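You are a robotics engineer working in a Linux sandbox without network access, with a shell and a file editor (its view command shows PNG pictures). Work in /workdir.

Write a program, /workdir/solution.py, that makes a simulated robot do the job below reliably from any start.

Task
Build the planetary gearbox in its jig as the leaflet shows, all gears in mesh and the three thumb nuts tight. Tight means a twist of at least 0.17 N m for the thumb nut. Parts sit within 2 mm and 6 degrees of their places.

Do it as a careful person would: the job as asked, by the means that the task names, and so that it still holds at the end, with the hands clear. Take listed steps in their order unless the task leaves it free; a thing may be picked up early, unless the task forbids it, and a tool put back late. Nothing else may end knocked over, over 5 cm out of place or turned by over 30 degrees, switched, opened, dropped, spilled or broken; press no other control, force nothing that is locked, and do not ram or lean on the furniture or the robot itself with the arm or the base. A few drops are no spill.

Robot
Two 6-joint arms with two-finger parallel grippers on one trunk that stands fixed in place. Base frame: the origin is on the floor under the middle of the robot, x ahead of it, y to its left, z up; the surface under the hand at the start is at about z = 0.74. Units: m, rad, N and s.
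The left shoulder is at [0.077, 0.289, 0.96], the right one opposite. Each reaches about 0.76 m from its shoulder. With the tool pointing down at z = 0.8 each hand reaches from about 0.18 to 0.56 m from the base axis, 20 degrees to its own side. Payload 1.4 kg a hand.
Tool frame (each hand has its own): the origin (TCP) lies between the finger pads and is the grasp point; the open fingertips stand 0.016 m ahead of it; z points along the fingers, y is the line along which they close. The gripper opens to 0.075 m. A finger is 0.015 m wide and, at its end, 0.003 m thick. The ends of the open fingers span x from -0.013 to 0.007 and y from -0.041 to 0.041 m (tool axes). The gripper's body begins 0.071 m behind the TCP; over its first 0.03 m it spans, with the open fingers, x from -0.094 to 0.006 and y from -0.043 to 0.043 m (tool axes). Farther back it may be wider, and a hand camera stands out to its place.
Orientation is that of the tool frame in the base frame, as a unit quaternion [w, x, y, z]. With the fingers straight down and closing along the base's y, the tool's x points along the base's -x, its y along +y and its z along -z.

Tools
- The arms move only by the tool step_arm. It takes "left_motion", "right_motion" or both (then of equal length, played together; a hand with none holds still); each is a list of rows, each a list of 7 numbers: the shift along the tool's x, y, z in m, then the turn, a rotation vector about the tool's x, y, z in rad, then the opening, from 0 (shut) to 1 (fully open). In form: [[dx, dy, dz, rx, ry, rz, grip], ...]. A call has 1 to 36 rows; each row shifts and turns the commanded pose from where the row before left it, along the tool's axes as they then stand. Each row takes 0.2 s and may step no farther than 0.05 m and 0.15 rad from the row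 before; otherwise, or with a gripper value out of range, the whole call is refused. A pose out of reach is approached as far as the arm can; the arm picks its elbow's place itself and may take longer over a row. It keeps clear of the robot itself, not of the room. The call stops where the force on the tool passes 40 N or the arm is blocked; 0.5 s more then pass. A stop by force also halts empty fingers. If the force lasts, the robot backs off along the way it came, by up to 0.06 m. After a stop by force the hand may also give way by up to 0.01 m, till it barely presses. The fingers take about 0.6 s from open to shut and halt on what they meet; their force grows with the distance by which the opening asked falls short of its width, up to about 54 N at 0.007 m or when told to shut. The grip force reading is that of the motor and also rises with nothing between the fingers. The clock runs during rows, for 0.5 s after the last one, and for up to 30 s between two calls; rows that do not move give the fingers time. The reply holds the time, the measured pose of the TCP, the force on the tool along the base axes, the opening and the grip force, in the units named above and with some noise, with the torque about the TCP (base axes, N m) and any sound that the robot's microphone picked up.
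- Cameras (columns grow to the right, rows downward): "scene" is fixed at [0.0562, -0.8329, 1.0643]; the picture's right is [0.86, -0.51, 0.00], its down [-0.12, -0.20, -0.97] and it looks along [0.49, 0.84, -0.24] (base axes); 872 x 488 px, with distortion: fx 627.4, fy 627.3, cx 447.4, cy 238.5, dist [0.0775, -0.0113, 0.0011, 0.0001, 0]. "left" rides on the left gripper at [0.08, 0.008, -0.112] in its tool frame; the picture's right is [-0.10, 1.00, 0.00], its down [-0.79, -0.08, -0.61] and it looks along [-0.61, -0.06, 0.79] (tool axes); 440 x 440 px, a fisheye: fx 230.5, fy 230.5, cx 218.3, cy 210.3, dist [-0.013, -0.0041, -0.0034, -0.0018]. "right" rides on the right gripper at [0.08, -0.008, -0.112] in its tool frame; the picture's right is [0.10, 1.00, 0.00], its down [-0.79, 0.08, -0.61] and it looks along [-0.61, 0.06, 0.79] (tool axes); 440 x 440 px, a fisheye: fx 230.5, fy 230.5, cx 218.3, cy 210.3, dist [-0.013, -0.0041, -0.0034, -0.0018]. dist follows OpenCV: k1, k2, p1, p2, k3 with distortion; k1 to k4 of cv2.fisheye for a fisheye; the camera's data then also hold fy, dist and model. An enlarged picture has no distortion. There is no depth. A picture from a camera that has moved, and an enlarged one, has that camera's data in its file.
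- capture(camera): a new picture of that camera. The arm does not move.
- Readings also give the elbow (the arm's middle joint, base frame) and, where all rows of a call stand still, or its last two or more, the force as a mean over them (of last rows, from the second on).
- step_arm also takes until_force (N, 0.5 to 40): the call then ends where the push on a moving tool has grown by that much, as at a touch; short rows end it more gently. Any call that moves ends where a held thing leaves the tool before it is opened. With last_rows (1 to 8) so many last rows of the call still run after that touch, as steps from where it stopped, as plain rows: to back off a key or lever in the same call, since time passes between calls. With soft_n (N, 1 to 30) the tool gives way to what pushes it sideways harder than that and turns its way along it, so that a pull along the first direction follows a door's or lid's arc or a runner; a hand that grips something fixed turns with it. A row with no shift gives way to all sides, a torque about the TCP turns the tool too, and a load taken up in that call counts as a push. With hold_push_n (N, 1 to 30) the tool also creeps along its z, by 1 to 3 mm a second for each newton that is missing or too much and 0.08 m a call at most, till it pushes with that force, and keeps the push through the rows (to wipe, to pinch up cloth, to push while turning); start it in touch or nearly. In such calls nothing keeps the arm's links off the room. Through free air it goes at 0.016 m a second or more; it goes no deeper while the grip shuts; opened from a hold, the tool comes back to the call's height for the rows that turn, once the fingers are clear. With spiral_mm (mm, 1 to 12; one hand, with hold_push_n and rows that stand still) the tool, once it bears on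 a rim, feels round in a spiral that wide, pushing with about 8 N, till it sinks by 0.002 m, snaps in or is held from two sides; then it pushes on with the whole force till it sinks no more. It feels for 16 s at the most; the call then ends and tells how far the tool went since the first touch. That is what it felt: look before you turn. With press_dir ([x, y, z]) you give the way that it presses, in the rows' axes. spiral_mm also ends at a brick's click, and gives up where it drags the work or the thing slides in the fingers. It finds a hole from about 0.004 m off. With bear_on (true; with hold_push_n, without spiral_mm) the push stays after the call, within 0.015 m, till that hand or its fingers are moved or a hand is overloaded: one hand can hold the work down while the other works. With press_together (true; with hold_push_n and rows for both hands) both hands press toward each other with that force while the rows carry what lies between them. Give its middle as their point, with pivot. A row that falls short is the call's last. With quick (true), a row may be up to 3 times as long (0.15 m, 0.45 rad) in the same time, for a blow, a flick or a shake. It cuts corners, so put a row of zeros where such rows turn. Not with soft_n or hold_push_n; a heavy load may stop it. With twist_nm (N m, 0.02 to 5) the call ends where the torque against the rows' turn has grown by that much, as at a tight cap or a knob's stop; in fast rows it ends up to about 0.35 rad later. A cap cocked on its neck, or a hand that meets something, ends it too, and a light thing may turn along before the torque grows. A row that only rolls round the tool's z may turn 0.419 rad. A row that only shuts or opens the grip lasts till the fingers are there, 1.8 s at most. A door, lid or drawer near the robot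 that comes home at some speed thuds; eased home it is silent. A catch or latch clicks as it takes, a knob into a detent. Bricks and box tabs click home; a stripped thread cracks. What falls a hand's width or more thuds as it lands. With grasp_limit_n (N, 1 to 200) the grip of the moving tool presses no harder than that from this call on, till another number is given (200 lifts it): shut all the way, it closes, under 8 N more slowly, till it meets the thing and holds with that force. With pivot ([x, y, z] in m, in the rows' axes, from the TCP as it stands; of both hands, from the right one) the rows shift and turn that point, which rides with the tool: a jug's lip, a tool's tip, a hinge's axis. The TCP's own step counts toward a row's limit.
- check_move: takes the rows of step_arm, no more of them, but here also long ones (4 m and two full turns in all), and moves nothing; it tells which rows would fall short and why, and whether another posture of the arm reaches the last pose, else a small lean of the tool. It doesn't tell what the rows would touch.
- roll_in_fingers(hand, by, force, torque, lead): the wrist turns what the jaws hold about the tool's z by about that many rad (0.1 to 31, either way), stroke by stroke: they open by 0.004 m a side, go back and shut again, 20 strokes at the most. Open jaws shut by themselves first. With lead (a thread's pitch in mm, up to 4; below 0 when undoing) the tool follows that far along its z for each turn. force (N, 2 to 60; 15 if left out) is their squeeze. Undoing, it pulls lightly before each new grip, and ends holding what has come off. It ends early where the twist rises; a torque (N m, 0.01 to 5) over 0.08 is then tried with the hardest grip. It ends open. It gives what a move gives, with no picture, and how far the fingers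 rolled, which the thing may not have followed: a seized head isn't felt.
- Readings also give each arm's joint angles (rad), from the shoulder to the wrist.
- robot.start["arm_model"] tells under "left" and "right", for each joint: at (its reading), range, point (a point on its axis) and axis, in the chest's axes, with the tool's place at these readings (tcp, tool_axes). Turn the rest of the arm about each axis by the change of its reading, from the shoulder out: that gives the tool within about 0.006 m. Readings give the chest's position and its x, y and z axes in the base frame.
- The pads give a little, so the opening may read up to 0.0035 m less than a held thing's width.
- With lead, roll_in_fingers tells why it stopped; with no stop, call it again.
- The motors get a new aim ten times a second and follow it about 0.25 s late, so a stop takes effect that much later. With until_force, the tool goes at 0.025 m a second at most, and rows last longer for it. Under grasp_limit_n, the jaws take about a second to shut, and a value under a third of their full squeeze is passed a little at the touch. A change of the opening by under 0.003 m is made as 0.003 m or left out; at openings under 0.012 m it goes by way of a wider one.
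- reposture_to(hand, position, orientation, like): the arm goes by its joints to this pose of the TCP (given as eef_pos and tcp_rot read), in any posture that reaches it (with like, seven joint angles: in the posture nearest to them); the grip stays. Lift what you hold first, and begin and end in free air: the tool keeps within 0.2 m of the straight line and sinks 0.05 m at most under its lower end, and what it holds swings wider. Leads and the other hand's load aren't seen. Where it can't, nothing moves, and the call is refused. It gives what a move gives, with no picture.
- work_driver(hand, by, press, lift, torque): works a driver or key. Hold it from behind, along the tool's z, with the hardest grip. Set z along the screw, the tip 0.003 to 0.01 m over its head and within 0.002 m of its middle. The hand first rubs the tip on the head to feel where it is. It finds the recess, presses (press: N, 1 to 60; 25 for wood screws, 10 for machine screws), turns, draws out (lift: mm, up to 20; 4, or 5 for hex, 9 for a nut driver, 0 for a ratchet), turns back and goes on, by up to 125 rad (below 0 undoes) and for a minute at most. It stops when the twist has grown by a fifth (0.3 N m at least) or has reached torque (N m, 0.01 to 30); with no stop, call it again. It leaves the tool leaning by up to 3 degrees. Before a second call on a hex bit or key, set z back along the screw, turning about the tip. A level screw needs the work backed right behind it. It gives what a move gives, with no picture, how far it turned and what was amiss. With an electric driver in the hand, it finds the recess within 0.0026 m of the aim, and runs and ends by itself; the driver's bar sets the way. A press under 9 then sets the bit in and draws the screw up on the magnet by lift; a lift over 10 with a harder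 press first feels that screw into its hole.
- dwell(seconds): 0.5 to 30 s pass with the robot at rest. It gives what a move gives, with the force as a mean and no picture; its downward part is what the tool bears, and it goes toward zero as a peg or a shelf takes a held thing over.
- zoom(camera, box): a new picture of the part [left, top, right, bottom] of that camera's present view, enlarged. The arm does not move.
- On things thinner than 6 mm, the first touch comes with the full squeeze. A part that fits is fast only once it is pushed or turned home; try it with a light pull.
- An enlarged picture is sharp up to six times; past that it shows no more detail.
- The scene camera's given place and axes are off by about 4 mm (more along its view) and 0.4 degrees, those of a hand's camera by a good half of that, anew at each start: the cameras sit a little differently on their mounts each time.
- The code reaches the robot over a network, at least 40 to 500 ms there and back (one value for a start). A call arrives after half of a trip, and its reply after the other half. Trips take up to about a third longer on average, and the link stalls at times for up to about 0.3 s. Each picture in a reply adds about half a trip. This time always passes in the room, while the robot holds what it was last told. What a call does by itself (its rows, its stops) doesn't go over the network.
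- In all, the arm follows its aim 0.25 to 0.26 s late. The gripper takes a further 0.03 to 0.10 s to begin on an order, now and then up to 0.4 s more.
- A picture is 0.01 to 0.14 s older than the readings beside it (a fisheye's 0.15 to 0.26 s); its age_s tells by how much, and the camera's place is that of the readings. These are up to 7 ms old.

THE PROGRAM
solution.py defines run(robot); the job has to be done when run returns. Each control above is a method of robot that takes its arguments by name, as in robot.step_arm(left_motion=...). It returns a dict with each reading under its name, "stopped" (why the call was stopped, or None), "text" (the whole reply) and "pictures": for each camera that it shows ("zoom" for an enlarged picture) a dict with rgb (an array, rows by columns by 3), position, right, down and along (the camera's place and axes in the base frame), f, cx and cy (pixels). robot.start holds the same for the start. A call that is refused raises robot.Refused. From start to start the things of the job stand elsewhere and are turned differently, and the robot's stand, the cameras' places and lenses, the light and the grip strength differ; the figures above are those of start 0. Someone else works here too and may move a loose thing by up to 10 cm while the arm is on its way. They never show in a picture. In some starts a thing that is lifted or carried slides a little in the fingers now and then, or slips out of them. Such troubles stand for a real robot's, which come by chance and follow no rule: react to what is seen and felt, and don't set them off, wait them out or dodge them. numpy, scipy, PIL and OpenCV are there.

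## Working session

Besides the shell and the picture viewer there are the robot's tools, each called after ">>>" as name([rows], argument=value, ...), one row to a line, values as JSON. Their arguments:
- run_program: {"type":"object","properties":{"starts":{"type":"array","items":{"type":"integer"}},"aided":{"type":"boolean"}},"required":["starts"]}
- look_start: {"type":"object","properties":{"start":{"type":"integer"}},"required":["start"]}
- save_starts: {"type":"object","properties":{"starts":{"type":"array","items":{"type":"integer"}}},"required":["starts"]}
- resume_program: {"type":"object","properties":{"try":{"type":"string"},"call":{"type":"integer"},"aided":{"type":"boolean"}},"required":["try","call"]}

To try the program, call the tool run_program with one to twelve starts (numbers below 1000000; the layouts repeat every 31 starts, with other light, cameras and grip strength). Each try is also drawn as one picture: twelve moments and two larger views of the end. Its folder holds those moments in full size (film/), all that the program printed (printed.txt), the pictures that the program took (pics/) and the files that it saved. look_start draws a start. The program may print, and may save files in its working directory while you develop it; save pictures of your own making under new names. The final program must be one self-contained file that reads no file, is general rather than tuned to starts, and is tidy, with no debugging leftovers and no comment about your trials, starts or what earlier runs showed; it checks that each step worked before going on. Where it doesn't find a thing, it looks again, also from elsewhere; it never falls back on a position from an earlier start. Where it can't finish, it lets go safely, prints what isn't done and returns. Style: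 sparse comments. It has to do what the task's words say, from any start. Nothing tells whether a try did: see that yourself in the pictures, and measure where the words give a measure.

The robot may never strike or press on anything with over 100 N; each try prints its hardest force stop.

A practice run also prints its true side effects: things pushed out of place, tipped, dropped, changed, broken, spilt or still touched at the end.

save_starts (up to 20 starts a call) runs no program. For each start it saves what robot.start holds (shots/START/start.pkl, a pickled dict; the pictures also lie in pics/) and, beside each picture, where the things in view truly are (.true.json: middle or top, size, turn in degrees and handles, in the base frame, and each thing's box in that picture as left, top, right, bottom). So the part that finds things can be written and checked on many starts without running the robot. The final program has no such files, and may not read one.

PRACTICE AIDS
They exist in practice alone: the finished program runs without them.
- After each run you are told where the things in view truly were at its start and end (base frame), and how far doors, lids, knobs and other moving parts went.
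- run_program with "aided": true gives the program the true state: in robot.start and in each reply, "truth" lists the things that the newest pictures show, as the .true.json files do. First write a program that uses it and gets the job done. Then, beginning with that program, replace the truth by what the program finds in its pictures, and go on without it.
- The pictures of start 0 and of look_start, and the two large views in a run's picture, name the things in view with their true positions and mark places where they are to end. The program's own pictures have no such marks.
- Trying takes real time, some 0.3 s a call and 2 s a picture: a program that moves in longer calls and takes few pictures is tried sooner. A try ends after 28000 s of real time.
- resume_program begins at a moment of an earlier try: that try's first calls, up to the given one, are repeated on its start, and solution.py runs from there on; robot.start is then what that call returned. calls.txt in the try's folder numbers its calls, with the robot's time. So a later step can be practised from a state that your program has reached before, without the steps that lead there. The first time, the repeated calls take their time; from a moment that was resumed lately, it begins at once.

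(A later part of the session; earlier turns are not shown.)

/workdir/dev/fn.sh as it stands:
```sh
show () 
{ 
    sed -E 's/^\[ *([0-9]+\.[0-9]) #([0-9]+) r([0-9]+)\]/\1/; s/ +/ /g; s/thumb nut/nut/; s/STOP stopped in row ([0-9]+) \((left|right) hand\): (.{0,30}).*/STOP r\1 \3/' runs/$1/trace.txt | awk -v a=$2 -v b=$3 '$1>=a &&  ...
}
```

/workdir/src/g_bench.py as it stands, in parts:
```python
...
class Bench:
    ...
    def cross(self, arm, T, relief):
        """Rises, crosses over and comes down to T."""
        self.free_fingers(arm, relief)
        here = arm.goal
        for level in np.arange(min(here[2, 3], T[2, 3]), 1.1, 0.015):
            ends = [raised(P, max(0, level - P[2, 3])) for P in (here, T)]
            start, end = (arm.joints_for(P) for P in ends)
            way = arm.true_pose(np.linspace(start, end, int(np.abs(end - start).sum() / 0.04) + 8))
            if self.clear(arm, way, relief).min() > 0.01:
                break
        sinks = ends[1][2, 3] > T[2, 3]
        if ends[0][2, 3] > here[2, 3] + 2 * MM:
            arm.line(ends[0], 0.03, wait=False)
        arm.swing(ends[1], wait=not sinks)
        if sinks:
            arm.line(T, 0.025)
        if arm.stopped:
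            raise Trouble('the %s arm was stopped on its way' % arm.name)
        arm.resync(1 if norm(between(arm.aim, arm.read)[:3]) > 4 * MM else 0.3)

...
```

```bash
cd /workdir; sed -i 's/int(np.abs(end - start).sum() \/ 0.04) + 8/int(np.abs(end - start).sum() \/ 0.03) + 8/' src/g_bench.py; . dev/fn.sh; grep -n "OFF COURSE" runs/0{27,29,30}_*/trace.txt | sed -E 's/^runs\/([0-9]+)_start([0-9]+)\/trace.txt:[0-9]+:\[ *([0-9.]+) [^]]*\]/\1\/\2 \3/' | cut -c1-100 | head -90
```

```text
027/132 707.9  OFF COURSE [1.9 -0.6 10.3 -0.4 -0.5 1.0]
027/142 248.8  OFF COURSE [3.2 -6.5 11.1 -0.2 -0.2 0.1]
027/142 1802.3  OFF COURSE [-0.6 4.2 26.6 27.2 161.0 2.1]
027/143 435.2  OFF COURSE [1.7 3.3 4.5 1.5 -0.9 0.7]
027/143 554.3  OFF COURSE [9.3 -5.8 11.9 -67.7 -56.2 2.7]
027/143 677.9  OFF COURSE [0.9 3.3 11.1 1.0 -0.7 0.7]
027/150 195.9  OFF COURSE [3.4 3.8 8.7 1.1 -0.9 0.8]
027/150 284.1  OFF COURSE [5.8 -1.5 10.5 -1.6 -1.4 0.3]
027/150 418.1  OFF COURSE [1.0 1.5 3.0 0.3 -0.8 0.3]
027/150 585.1  OFF COURSE [4.3 -0.4 15.9 11.1 -88.3 5.0]
027/150 1033.6  OFF COURSE [3.0 1.1 3.4 -0.1 -1.0 0.2]
027/152 1148.3  OFF COURSE [4.0 1.4 2.3 -0.7 -1.1 1.5]
027/153 724.5  OFF COURSE [6.2 -2.4 9.5 2.8 -2.2 1.7]
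027/153 747.7  OFF COURSE [1.9 1.5 7.3 -0.1 -0.5 2.1]
027/153 765.2  OFF COURSE [4.5 6.7 8.0 1.9 1.4 0.2]
027/153 790.6  OFF COURSE [5.7 -10.9 8.4 -2.9 -2.2 2.5]
027/154 519.5  OFF COURSE [-3.9 -2.1 5.2 -10.4 1.6 -0.8]
029/155 467.8  OFF COURSE [10.1 -1.2 1.9 -0.2 1.5 0.8]
029/164 196.0  OFF COURSE [0.0 0.4 0.1 2.7 -6.5 0.5]
029/170 198.5  OFF COURSE [8.0 2.6 9.8 0.9 0.9 -0.6]
029/170 571.2  OFF COURSE [-15.5 6.5 -3.8 -2.9 6.3 -2.0]
029/173 1125.8  OFF COURSE [5.3 9.3 8.7 -120.6 129.3 -0.1]
029/180 275.8  OFF COURSE [2.9 2.9 7.7 0.8 -0.7 1.6]
029/181 526.7  OFF COURSE [8.5 -2.8 6.3 -0.9 -1.8 -0.2]
029/183 429.8  OFF COURSE [1.9 -1.4 10.9 -0.8 -1.4 -0.1]
029/183 446.9  OFF COURSE [3.2 -0.9 11.5 -1.0 -0.7 0.4]
029/183 462.0  OFF COURSE [1.4 -1.9 10.9 -0.4 -1.3 -0.3]
029/183 479.0  OFF COURSE [2.0 -1.2 11.1 -1.0 -1.2 0.5]
029/183 495.8  OFF COURSE [2.1 -1.5 10.9 -0.7 -1.0 0.0]
029/183 572.2  OFF COURSE [8.2 2.9 12.2 0.3 -3.4 -1.6]
029/183 1537.9  OFF COURSE [0.4 -2.7 5.1 -97.2 -144.4 -0.6]
029/184 914.2  OFF COURSE [-1.4 2.1 -0.8 0.4 -0.0 0.0]
029/184 979.4  OFF COURSE [1.8 5.0 -1.1 1.0 -0.2 -0.0]
029/184 1935.0  OFF COURSE [-2.3 1.1 0.1 0.2 0.4 0.4]
029/184 2932.0  OFF COURSE [-3.2 2.0 -5.4 0.1 1.3 0.2]
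030/177 262.3  OFF COURSE [1.4 2.8 2.3 -0.2 -12.2 1.0]
030/177 926.2  OFF COURSE [5.7 3.4 3.3 0.7 -1.6 -0.3]
030/177 1066.9  OFF COURSE [2.6 1.8 3.5 0.6 -5.4 0.3]
030/177 1076.6  OFF COURSE [1.0 -0.9 3.4 -0.1 -4.8 -0.0]
030/183 403.2  OFF COURSE [1.7 -2.3 11.0 -0.9 -1.1 0.5]
030/183 418.9  OFF COURSE [1.3 -1.0 11.4 -0.9 -0.4 -0.2]
030/183 434.7  OFF COURSE [4.1 0.3 11.2 -0.6 -0.9 0.3]
030/183 451.1  OFF COURSE [4.3 -3.1 10.8 -0.4 -0.6 0.0]
030/183 468.6  OFF COURSE [2.3 -1.4 10.4 -0.2 -0.9 0.4]
030/183 790.1  OFF COURSE [5.7 0.5 8.3 -1.3 -1.0 1.6]
030/183 822.0  OFF COURSE [-7.1 -0.1 6.0 -2.4 2.8 -0.5]
030/183 840.2  OFF COURSE [-0.2 -4.3 10.4 0.9 0.4 -2.4]
030/183 861.1  OFF COURSE [-2.2 -0.0 9.9 -0.2 0.0 0.8]
030/183 879.4  OFF COURSE [9.9 -4.9 8.9 -3.2 -2.0 1.6]
030/184 594.8  OFF COURSE [4.8 0.7 11.2 0.2 -1.9 -0.5]
030/184 868.0  OFF COURSE [7.6 4.1 10.0 3.0 -2.9 4.1]
030/189 1449.2  OFF COURSE [2.5 -0.4 10.7 0.0 -1.1 -0.1]
030/192 221.0  OFF COURSE [2.7 3.0 10.4 1.8 -0.7 0.0]
030/197 131.6  OFF COURSE [2.4 -1.3 -1.0 -0.3 -0.6 2.1]
030/197 146.9  OFF COURSE [2.0 -1.2 3.3 -0.3 -0.5 -0.5]
030/197 269.8  OFF COURSE [3.3 5.1 9.5 -0.1 -0.1 0.4]
030/197 288.2  OFF COURSE [6.3 6.5 9.8 0.3 -0.9 -0.0]
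030/209 523.3  OFF COURSE [4.4 6.0 6.2 0.7 -1.7 1.5]
030/209 542.7  OFF COURSE [8.2 4.5 7.1 1.4 -2.3 0.4]
030/212 132.8  OFF COURSE [4.2 1.2 5.2 0.6 -1.0 0.9]
030/212 209.9  OFF COURSE [6.1 -1.2 9.9 -0.2 -1.5 0.8]
030/212 1814.0  OFF COURSE [4.9 0.3 10.6 1.2 -1.4 0.3]
```

```bash
cd /workdir; . dev/fn.sh; show 030_start177 235 300; echo; show 030_start183 385 520 "jig v|approach|held v"
```

```text
237.8 lower [-0.0 -0.3 18.4 0.0 -0.1 0.0] -> [0.0 -0.1 -0.4 -0.1 -0.0 0.1] F [-2.1 -1.6 0.2]
239.0 picked width 24.8 [-0.6 0.7 -0.2 -0.2 -0.0 0.1] [-0.5 -0.4 2.5]
239.0 goal [-20.5 12.0 7.2 -104.3] drop 0.00 lean 35 slack 1.05
246.7 jig v100 edge 0.64 n 605 change [0.3 -2.1 -1.8 -0.0 0.0 -0.2]
250.5 jig v101 edge 0.70 n 643 change [-1.9 -0.3 -0.9 0.1 0.4 -0.2]
250.5 held v103 planet edge 0.58 width 24.8 change [1.0 -0.2 2.0 -1.4 0.6 -1.7]
250.5 goal [-20.7 11.8 7.2 -106.2] drop 4.11 lean 36 slack 1.05
255.6 approach [-0.0 0.4 0.9 -0.3 -0.0 -0.1] calls 5
257.0 STOP r3 the force on the tool changed 
257.0 lower [-0.0 0.4 9.8 -0.3 -0.0 -0.1] -> [1.0 -0.5 7.0 -0.0 -0.4 -0.2] F [1.1 1.2 2.5]
260.8 WIGGLE 1.50 [-2.1 2.0 -4.4 0.6 -0.2 0.2] F [-4.1 -2.3 0.0]
262.3 lower [-2.1 2.0 2.6 0.6 -0.2 0.2] -> [-0.1 1.9 0.9 0.5 0.1 0.2] F [-5.4 -1.7 3.4]
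262.3 jig v105 edge 0.64 n 608 change [0.1 -0.6 -0.5 0.0 0.0 -0.0]
262.3 jig v106 edge 0.71 n 602 change [-1.6 0.8 -0.4 0.1 0.3 -0.2]
262.3 held v108 planet edge 0.53 width 24.7 change [-2.3 0.2 0.4 -0.4 -12.3 -0.7]
262.3 OFF COURSE [1.4 2.8 2.3 -0.2 -12.2 1.0]
264.9 jig v109 edge 0.62 n 634 change [0.4 0.4 1.9 -0.0 -0.1 -0.1]
264.9 jig v110 edge 0.68 n 626 change [-2.1 0.5 -2.3 0.2 0.4 -0.1]
264.9 held v112 planet edge 0.53 width 24.7 change [0.0 -0.0 0.2 0.0 0.7 -0.0]
264.9 goal [-16.1 -17.8 7.2 -43.1] drop 0.00 lean 24 slack 0.60
271.4 jig v114 edge 0.53 n 601 change [0.5 -1.4 -0.6 0.3 0.4 0.2]
271.4 jig v115 edge 0.74 n 644 change [-2.5 2.0 -1.7 -0.2 0.1 -0.3]
271.4 held v117 planet edge 0.57 width 24.7 change [0.3 -0.0 -0.1 0.2 1.1 -0.0]
271.4 goal [-10.9 -21.3 7.2 -43.1] drop 0.00 lean 25 slack 0.56
277.0 approach [0.1 -0.1 2.4 0.0 -0.4 0.2] calls 4
278.5 STOP r3 the held thing left the tool; 
278.5 lower [0.1 -0.1 13.4 0.0 -0.4 0.2] -> [-0.0 0.3 -1.7 -0.0 -0.3 0.4] F [-2.6 -1.2 -0.1]
278.5 jig v119 edge 0.59 n 604 change [-0.4 2.8 0.5 -0.0 -0.1 0.2]
278.5 jig v120 edge 0.74 n 640 change [-2.0 -0.8 -2.4 -0.2 0.2 -0.5]
278.5 TROUBLE the planet is not where it was thought to be
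278.5 SURVEY ['planet']
280.4 FREE FINGERS 5.94 0.00 75.00
282.4 identify v121 planet no edge 0.67 col 0.00 n 431 tilt 50 [-10.8 -3.5 18.5] low 783.1
282.4 identify v122 planet OK edge 0.32 col 0.85 n 337 tilt 48 [27.9 34.5 4.5] low 769.3
282.4 scan v123 [-10.6 -24.0 -17.9]
282.4 lacking []
282.4 PICK planet right lean 42 in part 42 tilt 0 w 26.50 slack 0.58
290.6 identify v124 planet OK edge 0.62 col 0.60 n 808 tilt 0 [-11.3 196.2 -19.4] low 753.0
294.3 lower [0.5 -0.4 14.8 -0.1 -0.2 -0.4] -> [0.6 -0.2 -0.7 -0.0 -0.3 -0.4] F [-1.3 -1.6 1.3]
295.4 picked width 25.5 [2.0 0.7 -0.6 0.1 -0.6 -0.5] [-0.1 0.4 0.6]
295.4 goal [-10.9 -21.3 7.2 16.9] drop 0.00 lean 43 slack 0.98

385.8 lower [-1.1 -0.0 17.7 0.1 -0.0 -0.0] -> [-1.2 0.6 -0.7 0.1 0.1 -0.0] F [-1.5 0.3 1.5]
386.9 picked width 10.0 [-0.3 1.6 -1.0 0.1 0.1 0.1] [0.2 -0.8 0.3]
386.9 goal [0.0 0.0 0.0 0.0] drop 0.00 lean 42 slack 0.57
391.4 goal [0.0 0.0 0.0 0.0] drop 9.39 lean 42 slack 0.53
398.1 STOP r3 the force on the tool changed 
398.1 lower [0.2 -0.1 12.2 -0.3 -0.1 -0.0] -> [1.9 -1.5 10.8 -1.0 -0.4 0.0] F [-2.8 3.3 -0.5]
402.0 WIGGLE 1.50 [0.1 -0.5 -0.2 -0.3 -0.7 0.4] F [0.1 -0.2 2.3]
403.2 STOP r2 the force on the tool changed 
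403.2 lower [0.1 -0.5 10.6 -0.3 -0.7 0.4] -> [1.4 -2.6 10.7 -0.6 -1.1 0.3] F [-1.8 0.8 1.0]
403.2 OFF COURSE [1.7 -2.3 11.0 -0.9 -1.1 0.5]
406.3 goal [0.0 0.0 0.0 0.0] drop 8.72 lean 42 slack 0.51
413.6 STOP r3 the force on the tool changed 
413.6 lower [-0.0 -0.4 11.7 0.2 -0.0 -0.0] -> [4.3 -3.1 10.7 -0.7 -1.2 -0.1] F [1.5 -0.7 -0.9]
417.5 WIGGLE 2.00 [-1.7 2.0 -0.2 -0.3 -0.0 0.1] F [-2.2 1.4 1.0]
418.9 STOP r2 the force on the tool changed 
418.9 lower [-1.7 2.0 10.5 -0.3 -0.0 0.1] -> [2.1 -0.9 10.4 -1.0 -1.1 -0.1] F [3.8 -2.1 0.4]
418.9 OFF COURSE [1.3 -1.0 11.4 -0.9 -0.4 -0.2]
421.9 JIG JUMP v174 edge 0.68 n 592 change [-4.3 0.6 -4.5 -0.1 -0.1 0.2]
421.9 goal [0.0 0.0 0.0 0.0] drop 8.34 lean 42 slack 0.53
429.6 STOP r3 the force on the tool changed 
429.6 lower [-0.1 -0.3 11.4 -0.1 -0.4 0.2] -> [0.5 -1.1 10.0 -0.3 -0.6 0.0] F [-3.5 2.2 -0.1]
433.5 WIGGLE 2.50 [1.8 0.2 -0.2 -0.6 -1.1 0.3] F [4.1 -2.1 4.5]
434.7 STOP r2 the force on the tool changed 
434.7 lower [1.8 0.2 9.9 -0.6 -1.1 0.3] -> [2.7 -0.9 10.0 -0.8 -1.1 0.4] F [2.8 -2.1 1.7]
434.7 OFF COURSE [4.1 0.3 11.2 -0.6 -0.9 0.3]
438.0 goal [0.0 0.0 0.0 0.0] drop 8.86 lean 42 slack 0.55
445.7 STOP r3 the force on the tool changed 
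445.7 lower [-0.5 -0.1 12.0 0.1 0.1 -0.1] -> [3.3 -2.9 10.2 -0.7 -1.0 0.1] F [-1.0 1.1 0.0]
449.7 WIGGLE 3.00 [0.4 0.9 0.3 -0.0 -0.2 0.2] F [1.3 -0.8 3.2]
451.1 STOP r2 the force on the tool changed 
451.1 lower [0.4 0.9 10.5 -0.0 -0.2 0.2] -> [3.8 -2.6 10.3 -0.6 -1.2 0.2] F [3.9 -2.4 1.1]
451.1 OFF COURSE [4.3 -3.1 10.8 -0.4 -0.6 0.0]
454.1 goal [0.0 0.0 0.0 0.0] drop 8.06 lean 43 slack 0.57
463.5 STOP r3 the force on the tool changed 
463.5 lower [-0.8 -0.2 12.6 -0.0 0.1 -0.0] -> [0.2 -1.3 9.8 -0.3 -0.2 -0.0] F [-3.6 1.4 0.2]
467.4 WIGGLE 3.50 [1.4 -0.5 -0.5 -0.2 -0.9 0.6] F [1.3 -0.7 2.1]
468.6 STOP r2 the force on the tool changed 
468.6 lower [1.4 -0.5 9.2 -0.2 -0.9 0.6] -> [1.4 -1.2 9.5 -0.2 -0.8 0.4] F [1.9 -0.9 2.4]
468.6 OFF COURSE [2.3 -1.4 10.4 -0.2 -0.9 0.4]
471.9 TROUBLE the ring does not go in
471.9 SET DOWN ring
482.9 lower [-0.6 1.4 14.8 0.4 0.3 0.3] -> [1.7 -2.4 0.6 -0.8 -0.6 -0.0] F [0.5 0.7 4.2]
482.9 release tilt 2 lean 42
485.4 identify v202 ring OK edge 0.54 col 0.82 n 664 tilt 0 [-60.8 245.5 -15.4] low 754.0
492.3 mesh error -4.55
492.3 PICK ring right lean 35 in part 35 tilt 0 w 10.20 slack 0.37
500.6 identify v206 ring OK edge 0.60 col 0.92 n 954 tilt 1 [-59.1 245.5 -15.1] low 752.9
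506.7 lower [0.5 -0.4 15.9 -0.0 -0.1 -0.0] -> [0.9 -0.4 -0.6 -0.1 -0.0 -0.1] F [0.0 0.3 0.8]
507.9 picked width 9.7 [1.6 0.7 -0.6 0.0 -0.2 -0.1] [2.9 1.9 2.4]
507.9 goal [0.0 0.0 0.0 -120.0] drop 0.00 lean 35 slack 0.97
516.6 goal [0.0 0.0 0.0 -120.0] drop 0.00 lean 35 slack 0.94
```

```bash
cd /workdir; . dev/fn.sh; show 030_start183 370 422; grep -E "TRUE ring" runs/030_start183/trace.txt | awk '$2>380 && $2<480' | head -12; ls runs/030_start183/v | sed -n 150,176p | tr '\n' ' '
```

```text
372.9 jig v151 edge 0.73 n 545 change [-0.6 -0.2 -1.0 0.1 0.1 0.0]
372.9 jig v152 edge 0.72 n 645 change [-3.1 -0.1 -4.9 -0.1 0.6 -0.2]
372.9 mesh error -4.47
372.9 PICK ring left lean 42 in part 42 tilt 0 w 10.20 slack 1.00
380.9 identify v154 ring OK edge 0.61 col 0.85 n 935 tilt 0 [82.3 227.3 -13.3] low 755.1
385.8 lower [-1.1 -0.0 17.7 0.1 -0.0 -0.0] -> [-1.2 0.6 -0.7 0.1 0.1 -0.0] F [-1.5 0.3 1.5]
386.9 picked width 10.0 [-0.3 1.6 -1.0 0.1 0.1 0.1] [0.2 -0.8 0.3]
386.9 goal [0.0 0.0 0.0 0.0] drop 0.00 lean 42 slack 0.57
391.4 jig v155 edge 0.54 n 535 change [1.8 -1.4 2.4 -0.4 0.4 -0.0]
391.4 jig v156 edge 0.71 n 597 change [-3.0 0.9 -2.8 0.0 -0.2 0.2]
391.4 held v158 ring edge 0.45 width 10.0 change [1.1 5.9 -3.1 -0.2 -0.2 2.9]
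391.4 goal [0.0 0.0 0.0 0.0] drop 9.39 lean 42 slack 0.53
396.7 approach [0.4 0.1 1.2 -0.3 -0.1 -0.0] calls 3
398.1 STOP r3 the force on the tool changed 
398.1 lower [0.2 -0.1 12.2 -0.3 -0.1 -0.0] -> [1.9 -1.5 10.8 -1.0 -0.4 0.0] F [-2.8 3.3 -0.5]
402.0 WIGGLE 1.50 [0.1 -0.5 -0.2 -0.3 -0.7 0.4] F [0.1 -0.2 2.3]
403.2 STOP r2 the force on the tool changed 
403.2 lower [0.1 -0.5 10.6 -0.3 -0.7 0.4] -> [1.4 -2.6 10.7 -0.6 -1.1 0.3] F [-1.8 0.8 1.0]
403.2 jig v160 edge 0.55 n 534 change [0.2 -0.5 -0.4 0.3 -0.0 -0.1]
403.2 jig v161 edge 0.67 n 583 change [-2.8 1.6 -2.9 -0.2 -0.1 0.3]
403.2 held v163 ring edge 0.46 width 10.0 change [-0.4 -0.1 0.3 -0.1 -0.0 -0.1]
403.2 OFF COURSE [1.7 -2.3 11.0 -0.9 -1.1 0.5]
406.3 jig v164 edge 0.55 n 544 change [0.5 -0.2 1.2 -0.1 -0.1 0.0]
406.3 jig v165 edge 0.69 n 592 change [-3.2 1.9 -4.1 -0.2 -0.0 0.2]
406.3 held v167 ring edge 0.47 width 10.0 change [-0.0 0.0 -0.0 -0.1 -0.0 0.0]
406.3 goal [0.0 0.0 0.0 0.0] drop 8.72 lean 42 slack 0.51
412.2 approach [0.1 -0.4 0.7 0.2 -0.0 -0.0] calls 4
413.6 STOP r3 the force on the tool changed 
413.6 lower [-0.0 -0.4 11.7 0.2 -0.0 -0.0] -> [4.3 -3.1 10.7 -0.7 -1.2 -0.1] F [1.5 -0.7 -0.9]
417.5 WIGGLE 2.00 [-1.7 2.0 -0.2 -0.3 -0.0 0.1] F [-2.2 1.4 1.0]
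418.9 STOP r2 the force on the tool changed 
418.9 lower [-1.7 2.0 10.5 -0.3 -0.0 0.1] -> [2.1 -0.9 10.4 -1.0 -1.1 -0.1] F [3.8 -2.1 0.4]
418.9 jig v169 edge 0.56 n 511 change [0.2 1.4 -0.8 0.1 0.0 0.1]
418.9 jig v170 edge 0.67 n 579 change [-3.5 0.6 -3.4 -0.2 -0.0 0.2]
418.9 held v172 ring edge 0.47 width 10.0 change [0.7 0.3 -1.1 0.3 0.6 -0.3]
418.9 OFF COURSE [1.3 -1.0 11.4 -0.9 -0.4 -0.2]
421.9 jig v173 edge 0.59 n 539 change [0.8 0.0 1.1 -0.1 0.0 -0.0]
421.9 JIG JUMP v174 edge 0.68 n 592 change [-4.3 0.6 -4.5 -0.1 -0.1 0.2]
421.9 held v176 ring edge 0.47 width 10.0 change [-0.9 -0.5 1.0 -0.1 -0.3 -0.0]
421.9 goal [0.0 0.0 0.0 0.0] drop 8.34 lean 42 slack 0.53
[ 385.8 #286 r818]     TRUE ring gear [68.8 223.5 -14.1] yaw -176 tilt 0
[ 391.4 #292 r831]     TRUE ring gear [-16.4 -3.5 67.5] yaw 146 tilt 2
[ 394.8 #293 r832]     TRUE ring gear [-17.4 -3.5 65.5] yaw 146 tilt 2
[ 395.7 #294 r834]     TRUE ring gear [-17.4 -4.5 63.5] yaw 146 tilt 2
[ 396.7 #295 r842]     TRUE ring gear [-15.4 -6.5 63.5] yaw 146 tilt 2
[ 398.1 #296 r863]     TRUE ring gear [-17.4 -7.5 62.5] yaw 147 tilt 2
[ 402.0 #297 r871]     TRUE ring gear [-15.4 -8.5 62.5] yaw 147 tilt 2
[ 403.2 #301 r885]     TRUE ring gear [-17.6 -6.7 66.0] yaw 147 tilt 2
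[ 406.3 #306 r892]     TRUE ring gear [-19.0 -5.6 67.8] yaw 146 tilt 2
[ 410.4 #308 r894]     TRUE ring gear [-20.0 -4.6 62.8] yaw 146 tilt 2
[ 412.2 #310 r903]     TRUE ring gear [-14.0 -8.6 61.8] yaw 146 tilt 2
[ 413.6 #311 r924]     TRUE ring gear [-20.0 -4.6 62.8] yaw 146 tilt 2
150_review.pkl 151_jig.pkl 152_jig.pkl 153_review.pkl 154_id_ring.pkl 155_jig.pkl 156_jig.pkl 157_side.pkl 158_held_ring.pkl 159_review.pkl 160_jig.pkl 161_jig.pkl 162_side.pkl 163_held_ring.pkl 164_jig.pkl 165_jig.pkl 166_side.pkl 167_held_ring.pkl 168_review.pkl 169_jig.pkl 170_jig.pkl 171_side.pkl 172_held_ring.pkl 173_jig.pkl 174_jig.pkl 175_side.pkl 176_held_ring.pkl 
```

```bash
cd /workdir; OMP_NUM_THREADS=1 python dev/show.py runs/030_start183 154 155 157 158 162 163 size=520 cols=3; cat src/d_view.py
```

```text
# ---------------------------------------------------------------- pictures and model fitting

NEAR = 0.02


class View:
    """A picture without distortion, and the camera's pose T."""

    def __init__(self, rgb, f, cx, cy, T):
        self.rgb, self.f, self.centre, self.T = rgb, f, np.array([cx, cy], float), T
        self.h, self.w = rgb.shape[:2]
        self.soft = cv2.GaussianBlur(np.sqrt(rgb.astype(np.float32) + 12) * 16, (0, 0), 0.8)
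        self.colours = {}

    def pixels(self, X):
        return X[..., :2] / np.maximum(X[..., 2:], 1e-4) * self.f + self.centre

    def project(self, P):
        return self.pixels(apply(inv(self.T), P))

    def ray(self, uv):
        uv = np.asarray(uv, float)
        return unit(np.concatenate([(uv - self.centre) / self.f, np.ones_like(uv[..., :1])], -1) @ self.T[:3, :3].T)

    def on_level(self, uv, z):
        d = self.ray(uv)
        return self.T[:3, 3] + d * (z - self.T[2, 3]) / d[..., 2:]

    def inside(self, uv, margin=0):
        return ((uv >= margin) & (uv <= np.array([self.w, self.h]) - 1 - margin)).all(-1)

    def turned(self, R, middle, cell, half):
        """This picture as a camera with the axes R would see it, about a point and at a given size of a pixel there."""
        X = (middle - self.T[:3, 3]) @ R
        f, centre = X[2] / cell, half - X[:2] / cell
        rays = np.dstack(np.meshgrid(np.arange(2 * half + 1) - centre[0], np.arange(2 * half + 1) - centre[1], f))
        source = self.pixels(rays @ R.T @ self.T[:3, :3]).astype(np.float32)
        rgb = cv2.GaussianBlur(self.rgb, (0, 0), max(0.4 * self.f / f, 0.3))
        view = View(cv2.remap(rgb, source, None, cv2.INTER_LINEAR, borderMode=cv2.BORDER_REPLICATE), f, *centre, pose(R, self.T[:3, 3]))
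        view.hand = cv2.remap(self.hand, source, None, cv2.INTER_NEAREST)
        return view

    def draw(self, mesh, T):
        """Nearness and face number of a mesh at each pixel, packed into one integer."""
        M = inv(self.T) @ T
        X, normals = apply(M, mesh.points), mesh.normals @ M[:3, :3].T
        offset = np.einsum('ij,ij->i', normals, apply(M, mesh.middles))
        faces = np.flatnonzero((offset < -1e-7) & (X[mesh.quads, 2] > NEAR).all(1))
        uv = self.pixels(X)[mesh.quads[faces]]
        top = np.ceil(uv[..., 1].min(1).clip(0, self.h)).astype(int)
        bottom = np.ceil(uv[..., 1].max(1).clip(0, self.h)).astype(int)
        k, row = ragged(bottom - top)
        y = top[k] + row
        a, b = uv[k], np.roll(uv, -1, 1)[k]
        rise = b[..., 1] - a[..., 1]
        t = (y[:, None] - a[..., 1]) / np.where(rise == 0, 1e-12, rise)
        x = a[..., 0] + t * (b[..., 0] - a[..., 0])
        crossed = (t >= 0) & (t <= 1)
        left = np.ceil(np.where(crossed, x, 1e9).min(1).clip(0, self.w)).astype(int)
        right = np.ceil(np.where(crossed, x, -1e9).max(1).clip(0, self.w)).astype(int)
        face = faces[k]
        plane = normals[face] / offset[face, None]
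        slope = plane[:, 0] / self.f
        first = slope * (left - self.centre[0]) + plane[:, 1] * (y - self.centre[1]) / self.f + plane[:, 2]
        span, step = ragged(np.maximum(right - left, 0))
        nearness = np.minimum(first[span] + slope[span] * step, 1 / X[:, 2].clip(NEAR).min()).clip(0.1)
        packed = np.zeros(self.h * self.w, np.int64)
        np.maximum.at(packed, (y * self.w + left)[span] + step, ((nearness * 1e6).astype(np.int64) << 16) + face[span] + 1)
        return packed.reshape(self.h, self.w)

    def cover(self, bodies):
        packed = np.zeros((self.h, self.w), np.int64)
        for mesh, T in bodies:
            uv = self.pixels(apply(inv(self.T) @ T, mesh.points))
            if (uv.max(0) > 0).all() and (uv.min(0) < (self.w, self.h)).all():
                np.maximum(packed, self.draw(mesh, T), out=packed)
        return packed


def depth_of(packed):
    return 1e6 / np.maximum(packed >> 16, 1).astype(np.float32)


def face_of(packed):
    return (packed & 0xFFFF) - 1


def edge_samples(view, mesh, T, cover, spacing):
    """Points on the visible edges of a mesh (own axes), their normals in the picture, and which are outline."""
    M = inv(view.T) @ T
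    eye = inv(M)[:3, 3]
    front = np.einsum('ij,ij->i', mesh.normals, eye - mesh.middles) > 0
    f = front[mesh.sides]
    use = (f[:, 0] != f[:, 1]) | (mesh.sharp & f[:, 0])
    ends = mesh.points[mesh.edges[use]]
    X = apply(M, ends)
    ahead = (X[..., 2] > NEAR).all(1)
    ends, uv = ends[ahead], view.pixels(X[ahead])
    run = uv[:, 1] - uv[:, 0]
    length = np.linalg.norm(run, axis=1)
    counts = np.diff(np.floor(np.r_[0, np.cumsum(length.clip(0, 900))] / spacing)).astype(int)
    k, place = ragged(counts)
    P = ends[k, 0] + ((place + 0.5) / counts[k])[:, None] * (ends[k, 1] - ends[k, 0])
    normal = unit(run[k][:, ::-1] * (1, -1))
    weight = np.clip(length[k] / 4, 0.5, 1)
    X = apply(M, P)
    uv = view.pixels(X)
    ok = view.inside(uv, 4)
    P, normal, weight, z, uv = P[ok], normal[ok], weight[ok], X[ok, 2], uv[ok]
    own = view.draw(mesh, T)
    side = np.round(uv[:, None] + normal[:, None] * np.array([-1.2, 1.2])[:, None]).astype(int)
    beside = own[side[..., 1], side[..., 0]]
    depth, face = depth_of(beside), face_of(beside)
    slack = 0.3 * MM + 2.5 * z / view.f
    ok = depth.max(1) > z - slack
    ok &= (np.abs(depth - z[:, None]) < 3 * slack[:, None]).any(1) | (depth.min(1) > z)
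    ok &= depth.min(1) > z - 4 * slack
    bend = np.einsum('ij,ij->i', mesh.normals[face[:, 0]], mesh.normals[face[:, 1]])
    outline = (face < 0).any(1)
    ok &= (face >= 0).any(1)
    ok &= outline | (bend < 0.9) | (np.ptp(depth, axis=1) > 2 * slack) | (mesh.skins[face[:, 0]] != mesh.skins[face[:, 1]])
    if cover is not None:
        at = np.round(uv).astype(int)
        ok &= cover[at[:, 1], at[:, 0]] > z - slack
    normal[face[:, 0] < 0] *= -1
    return P[ok], normal[ok], weight[ok], outline[ok]


def edge_strength(view, uv, normal, reach):
    """How strong an edge crosses each normal, at steps of one pixel from -reach to reach."""
    steps = np.arange(-reach - 1, reach + 2, dtype=np.float32)
    line = (uv[:, None] + normal[:, None] * steps[:, None]).astype(np.float32)
    aside = (normal[:, None, ::-1] * (1, -1)).astype(np.float32)
    a, b, c = (cv2.remap(view.soft, line + aside * s, None, cv2.INTER_LINEAR, borderMode=cv2.BORDER_REPLICATE) for s in (-1, 0, 1))
    mean = (a + b + c) / 3
    across = np.linalg.norm(mean[:, 2:] - mean[:, :-2], axis=2)
    return np.maximum(across - 0.7 * np.linalg.norm(c - a, axis=2)[:, 1:-1], 0)


def edge_hits(strength, count=3):
    """The offsets and weights of the best few peaks along each normal."""
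    reach = strength.shape[1] // 2
    a, b, c = strength[:, :-2], strength[:, 1:-1], strength[:, 2:]
    steps = np.arange(-reach + 1, reach)
    merit = np.where((b >= a) & (b > c), b * b / (b * b + 14.0 ** 2), 0)
    best = np.argsort(-merit * (1 - 0.4 * (steps / reach) ** 2), axis=1)[:, :count]
    offset = steps + 0.5 * (a - c) / np.minimum(a - 2 * b + c, -1e-6)
    return np.take_along_axis(offset, best, 1), np.take_along_axis(merit, best, 1)


class Fit:
    """A pose, the share of the edges that the pictures bear out, and the number of points tried."""

    def __init__(self, T, score=0.0, count=0):
        self.T, self.score, self.count = T, score, count


def fit(views, mesh, T, sigma, reaches, covers):
    """Refines the pose of a mesh by its edges. sigma is how far it may go, per axis (m, rad)."""
    prior, stiff = T, np.diag(1 / np.square(sigma))
    for reach in reaches:
        found = []
        for view, cover in zip(views, covers):
            P, normal, weight, _ = edge_samples(view, mesh, T, cover, 6.0 if reach > 4 else 4.0)
            if len(P) > 5:
                uv = view.project(apply(T, P))
                offsets, merit = edge_hits(edge_strength(view, uv, normal, reach + 1))
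                found.append((view, P, normal, weight, np.einsum('ij,ij->i', uv, normal)[:, None] + offsets, merit))
        if not found:
            return Fit(T)
        for width in np.geomspace(reach * 0.6, max(reach * 0.2, 0.6), 5):
            info, pull, total, count = np.zeros((6, 6)), np.zeros(6), 0.0, 0.0
            for view, P, normal, weight, targets, merit in found:
                arm = P @ T[:3, :3].T
                X = apply(inv(view.T), arm + T[:3, 3])
                misses = targets - np.einsum('ij,ij->i', view.pixels(X), normal)[:, None]
                likely = merit * np.exp(-0.5 * (misses / width) ** 2)
                share = likely / (likely.sum(1, keepdims=True) + 0.15) * weight[:, None]
                grad = np.c_[normal, -np.einsum('ij,ij->i', normal, X[:, :2]) / X[:, 2]] * (view.f / X[:, 2:])
                grad = grad @ view.T[:3, :3].T
                J = np.c_[grad, np.cross(arm, grad)]
                info += (J.T * share.sum(1)) @ J
                pull += J.T @ (share * misses).sum(1)
                total += ((merit * np.exp(-0.5 * (misses / 0.9) ** 2)).max(1) * weight).sum()
                count += weight.sum()
            scale = 1 / (2 + 2 * width) ** 2
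            T = moved(T, np.linalg.solve(info * scale + stiff, pull * scale + stiff @ between(T, prior)))
    return Fit(T, total / count, count)


def ranged(view, side, mesh, T, cover):
    """Moves a pose along one view's line of sight to where a view from the side shows the mesh."""
    sight, other = (unit(apply(T, mesh.middle) - v.T[:3, 3]) for v in (view, side))
    fits = [fit([side], mesh, shift(*sight * d * MM) @ T, leeway(2, 0.3, 0.3), (5, 3), [cover]) for d in (-4, -2, 0, 2, 4)]
    best = max(fits, key=lambda f: f.score - 8 * norm((f.T - T)[:3, 3]))
    seen, along = (v - other * (v @ other) for v in (apply(best.T, mesh.middle) - apply(T, mesh.middle), sight))
    distance = seen @ along / (along @ along)
    sound = best.score > 0.3 and best.count > 20 and norm(along) > 0.45 and norm(seen - distance * along) < 1.5 * MM
    return shift(*sight * distance) @ T if sound else T


def edge_maps(view, blur):
    """Edge strength by direction, in eight bins, spread by blur pixels."""
    gx, gy = (cv2.Sobel(view.soft, cv2.CV_32F, *d, ksize=3) / 4 for d in ((1, 0), (0, 1)))
    xx, xy, yy = (gx * gx).sum(2), (gx * gy).sum(2), (gy * gy).sum(2)
    maps = []
    for angle in np.arange(8) * np.pi / 8:
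        c, s = float(np.cos(angle)), float(np.sin(angle))
        power = np.maximum(c * c * xx + 2 * c * s * xy + s * s * yy - 3 * (s * s * xx - 2 * c * s * xy + c * c * yy), 0)
        maps.append(cv2.GaussianBlur(power / (power + 20.0 ** 2), (0, 0), blur))
    return np.array(maps)


def slides(view, mesh, T, maps, reach, step, cover=None, count=3):
    """The best shifts of a mesh across the picture, as (merit, pose)."""
    P, normal, weight, _ = edge_samples(view, mesh, T, cover, 6.0)
    if len(P) < 10:
        return []
    uv = np.round(view.project(apply(T, P))).astype(int)
    bins = np.round(np.arctan2(normal[:, 1], normal[:, 0]) / np.pi * 8).astype(int) % 8
    steps = np.arange(-(reach // step), reach // step + 1) * step
    padded = np.pad(maps, ((0, 0), (reach, reach), (reach, reach)))
    merit = np.zeros((len(steps), len(steps)), np.float32)
    for (u, v), b in zip(uv + reach + steps[0], bins):
        merit += padded[b, v:v + len(steps) * step:step, u:u + len(steps) * step:step]
    peaks = np.argwhere(merit >= cv2.dilate(merit, np.ones((5, 5))))
    peaks = peaks[np.argsort(-merit[tuple(peaks.T)])[:count]]
    depth = apply(inv(view.T) @ T, P)[:, 2].mean()
    return [(merit[i, j] / len(P), shift(*view.T[:3, :2] @ steps[[j, i]] * depth / view.f) @ T) for i, j in peaks]
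```

View /workdir/dev/a.png

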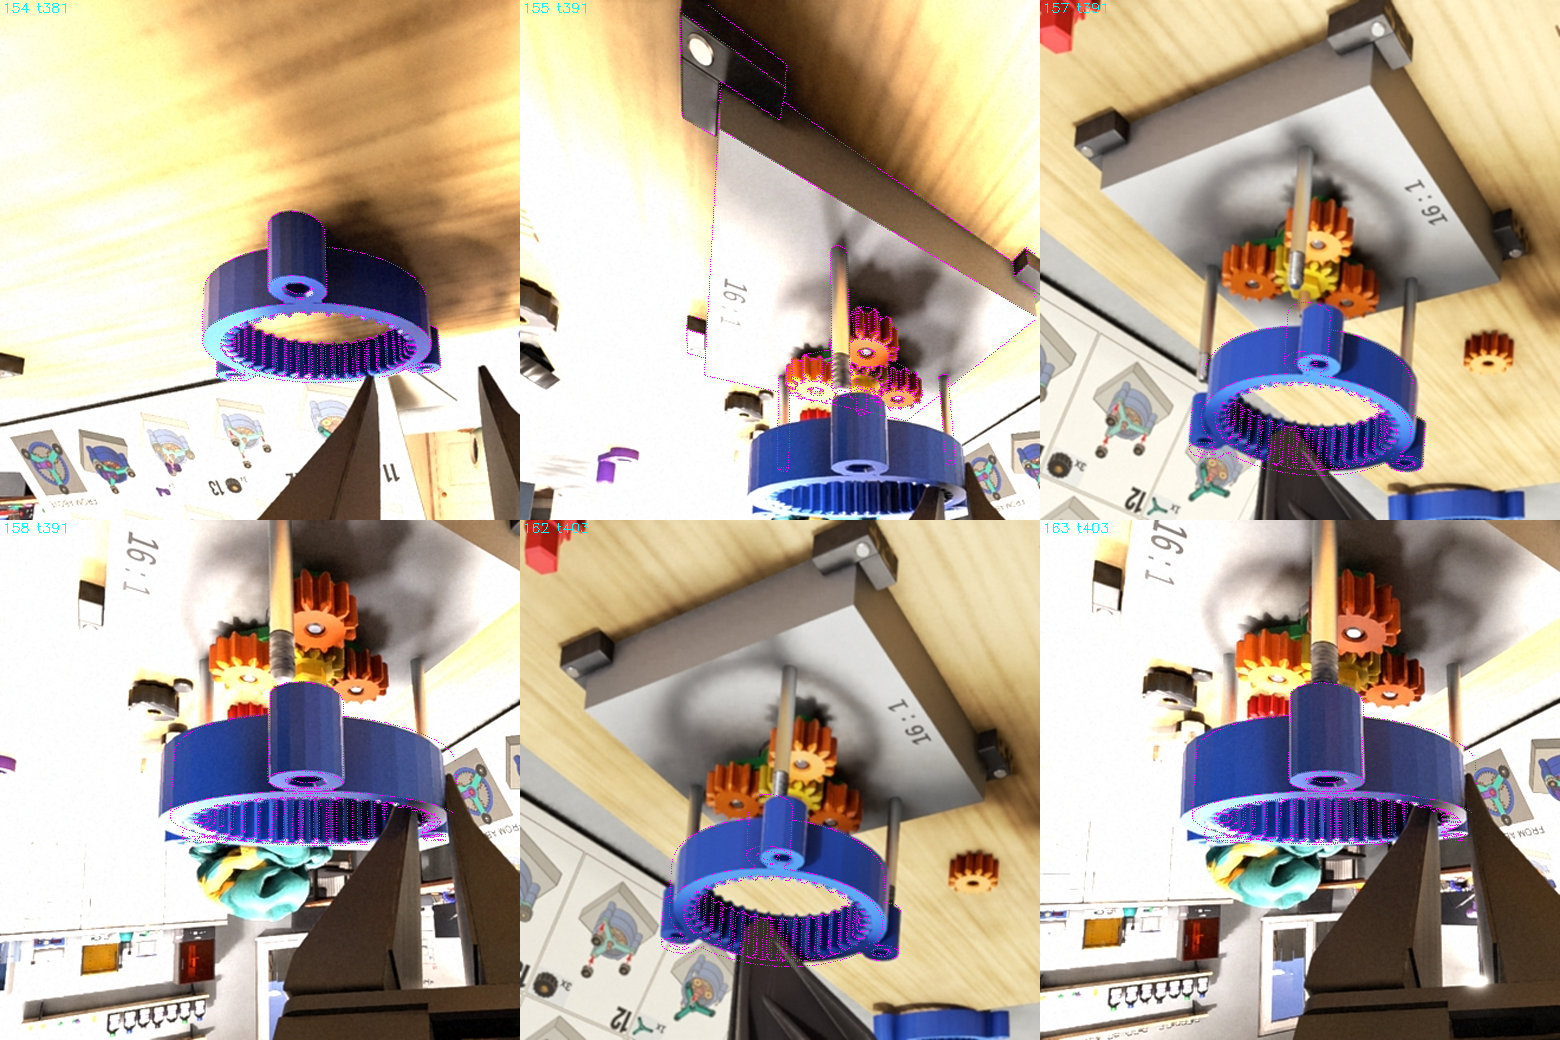

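```bash
cd /workdir; cat src/dd_find.py; cat dev/vis.py | head -40
```

```text
# ---------------------------------------------------------------- finding a part of a known kind in any pose

PATCH = 18      # a part's radius in a search patch, in cells


def ramp(x, none, full):
    return np.clip((x - none) / (full - none), 0, 1)


def colour_map(view, colour, distance):
    """How much each pixel looks like a colour, from 0 to 1."""
    if colour not in view.colours:
        rgb = cv2.GaussianBlur(view.rgb.astype(np.float32), (0, 0), 1)
        red, green, blue = np.moveaxis(np.log(rgb + 15) - 0.43 * np.log(270 - rgb), -1, 0)
        a, b = red - green, green - blue
        wide = np.ones((int(0.018 * view.f / distance) * 2 + 1,) * 2)
        view.colours[colour] = {
            'red': lambda: ramp(a, 0.6, 0.9) * ramp(b - 0.12 * a, 0.25, 0.05),
            'orange': lambda: ramp(a, 0.58, 0.85) * ramp(b - 0.12 * a, 0.05, 0.25) * ramp(b - 2 * a, 0.3, 0),
            'yellow': lambda: ramp(b - 0.6 * a, 0.55, 0.85) * ramp(a, -0.2, 0) * ramp(a, 0.9, 0.7),
            'green': lambda: ramp(a, -0.15, -0.4) * ramp(b, 0.35, 0.55),
            'teal': lambda: ramp(a, -0.2, -0.5) * ramp(b, 0.55, 0.35) * ramp(b, -0.3, -0.1),
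            'blue': lambda: ramp(b, -0.08, -0.3) * ramp(a + 0.2 * b, 0.2, 0.05) * ramp(a - b, -0.2, 0),
            'purple': lambda: ramp(b, -0.08, -0.3) * ramp(a + 0.2 * b, 0.05, 0.2),
            'white': lambda: ramp(cv2.morphologyEx(blue, cv2.MORPH_TOPHAT, wide), 0.3, 0.6) * ramp(np.hypot(a, b), 0.55, 0.35),
            'brass': lambda: ramp(b, 0.35, 0.8),
            'black': lambda: (ramp(cv2.morphologyEx(red, cv2.MORPH_BLACKHAT, wide), 0.3, 0.8) * ramp(red, 3.1, 2.5)
                              * ramp(np.hypot(a - 0.15, b - 0.25), 0.6, 0.4)),
        }[colour]().astype(np.float32)
    return view.colours[colour]


def patches(view, kind, T, rim):
    """For each colour of a part: the pixels that show it, and those just around that should not."""
    face = face_of(view.draw(kind.mesh, T))
    for skin in kind.colours:
        own = (face >= 0) & (kind.mesh.skins == skin)[face]
        source, other = (face >= 0, face < 0) if skin == 'body' else (own, (face >= 0) & (kind.mesh.skins == 'body')[face])
        yield own, other & (cv2.dilate(source.astype(np.uint8), np.ones((2 * rim + 1,) * 2)) > 0)


def aspects(kind):
    """A part as seen from all sides: its rotation in the camera's axes, its edges, its inside and its surround."""
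    if kind.aspects is None:
        kind.aspects, sector = [], 2 * np.pi / kind.order
        stage = View(np.zeros((180, 180, 3), np.uint8), 70 * 0.25 / kind.mesh.radius, 90, 90, shift(z=-0.25))

        def some(rows, count):
            return rows[np.linspace(0, len(rows) - 1, min(len(rows), count)).astype(int)]

        for slant in np.arange(0, 91 if kind.flips else 181, 10) * DEG:
            count = int(np.ceil(sector * np.sin(slant) / np.clip(sector / 3, 10 * DEG, 14 * DEG) - 1e-6)) or 1
            for azimuth in np.arange(count) * sector / count:
                R = about(EX, np.pi - slant) @ about(EZ, azimuth)
                T = pose(R, -R @ kind.mesh.middle)
                P, normal, _, outline = edge_samples(stage, kind.mesh, T, None, 4.0)
                use = np.r_[some(np.flatnonzero(outline), 90), some(np.flatnonzero(~outline), 70 if kind.mesh.radius < 0.03 else 25)]
                spots = [[(some(np.argwhere(mask[::2, ::2].T) * 2, 60) - 90) * PATCH / 70 for mask in masks]
                         for masks in patches(stage, kind, T, 8)]
                rim = (stage.project(apply(T, P[use])) - 90) * PATCH / 70
                kind.aspects.append((R, np.arctan2(*normal[use].T[::-1]), rim, spots))
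    return kind.aspects


def alike(kind, A, B, apart, angle):
    if norm(apply(A, kind.mesh.middle) - apply(B, kind.mesh.middle)) > apart:
        return False
    return (np.einsum('ij,kij->k', A[:3, :3], (B @ kind.symmetries)[:, :3, :3]) > 1 + 2 * np.cos(angle)).any()


def guesses(view, kind, middle, reach, counts=(3, 7)):
    """Likely poses of a part that lies about at middle: some upright ones and some of any tilt."""
    cell = kind.mesh.radius / PATCH
    n = int(reach / cell) + 1
    half = int(PATCH * 1.35) + n
    patch = view.turned(aligning(EZ, unit(middle - view.T[:3, 3])), middle, cell / 3, 3 * half)
    camera, edges = patch.T, edge_maps(patch, 1.8)
    colours = [cv2.GaussianBlur(colour_map(patch, c, norm(middle - camera[:3, 3])), (0, 0), 1.5) for c in kind.colours.values()]
    layers = np.concatenate([edges - 0.7 * edges.mean(0), colours])[:, ::3, ::3].copy()
    windows = np.lib.stride_tricks.sliding_window_view(layers, (2 * n + 1,) * 2, (1, 2))
    rolls = np.arange(0, 360, 7.5) * DEG
    turns = about(EZ, rolls)

    def gather(layer, spots):
        at = np.round(spots @ turns[:, :2, :2].swapaxes(1, 2)).astype(int) + half - n
        return windows[layer, at[..., 1], at[..., 0]].sum(1).reshape(len(at), -1) / max(len(spots), 1)

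    found = []
    for R, angles, rim, spots in aspects(kind):
        merit = gather(np.round((angles + rolls[:, None]) / np.pi * 8).astype(int) % 8, rim)
        for layer, (inside, around) in enumerate(spots, 8):
            weight = (0.5 if kind.mesh.radius > 0.03 else 0.15) * min(len(inside) / 20, 1)
            merit += weight * (gather(layer, inside) - gather(layer, around))
        best = merit.argmax(1)
        found += zip(merit.max(1), camera[:3, :3] @ turns @ R, best % (2 * n + 1) - n, best // (2 * n + 1) - n)
    found.sort(key=lambda f: -f[0])
    upright = [f for f in found if (abs(f[1][2, 2]) if kind.flips else f[1][2, 2]) > np.cos(11 * DEG)]
    chosen = []
    for group, total in zip((upright, found), np.cumsum(counts)):
        for _, R, du, dv in group[:300]:
            T = pose(R, middle + camera[:3, :2] @ (du, dv) * cell - R @ kind.mesh.middle)
            if len(chosen) < total and not any(alike(kind, T, other, 3 * cell, 14 * DEG) for other in chosen):
                chosen.append(T)
    return chosen


def match(view, kind, starts, cover):
    """Fits a part from each start and rates the outcome by edges and colour; the best comes first."""
    def rated(T):
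        found = fit([view], kind.mesh, T, leeway(5, 12, 12), (16, 11, 7, 5, 3), [cover])
        found.T = kind.upward(found.T)
        distance = norm(apply(found.T, kind.mesh.middle) - view.T[:3, 3])
        found.contrasts = []
        for colour, masks in zip(kind.colours.values(), patches(view, kind, found.T, int(0.002 * view.f / distance) + 1)):
            inside, around = (colour_map(view, colour, distance)[mask & (cover > distance)] for mask in masks)
            found.contrasts.append(inside.sum() / (len(inside) + 30) - around.sum() / (len(around) + 30))
        found.colour = max(0.0, *found.contrasts)
        level = min(tilt_of(found.T), np.pi - tilt_of(found.T) if kind is NUT else np.pi) < 5 * DEG
        found.merit = (found.score + 0.25 * found.colour + 0.06 * level) * min(1, found.count / 60)
        return found

    fits = sorted(map(rated, starts), key=lambda f: -f.merit)
    fits += [rated(f.T) for f in fits[:3]]
    if kind in (MIDDLE_SUN, INPUT_SUN):
        fits.append(rated(max(fits, key=lambda f: f.merit).T @ spin(30 * DEG)))
    return sorted(fits, key=lambda f: -f.merit)
import sys, pickle
sys.path.insert(0,'/workdir/dev')
from mont import mont
def load(*names):
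    import glob
    src=''.join(open(f).read() for n in names for f in glob.glob(f'/workdir/src/{n}_*.py'))
    return compile(src,'src','exec')
def overlay(g,view,bodies,scale=2,cover=None,color=(255,0,255),crop=None):
    np,cv2=g['np'],g['cv2']
    im=cv2.resize(view.rgb[:,:,::-1],None,fx=scale,fy=scale,interpolation=cv2.INTER_CUBIC)
    for mesh,T in bodies:
        P,n,w,o=g['edge_samples'](view,mesh,T,cover,2.0)
        uv=(view.project(g['apply'](T,P))+0.5)*scale-0.5
        for u in np.round(uv).astype(int): im[u[1],u[0]]=color
    return im
```

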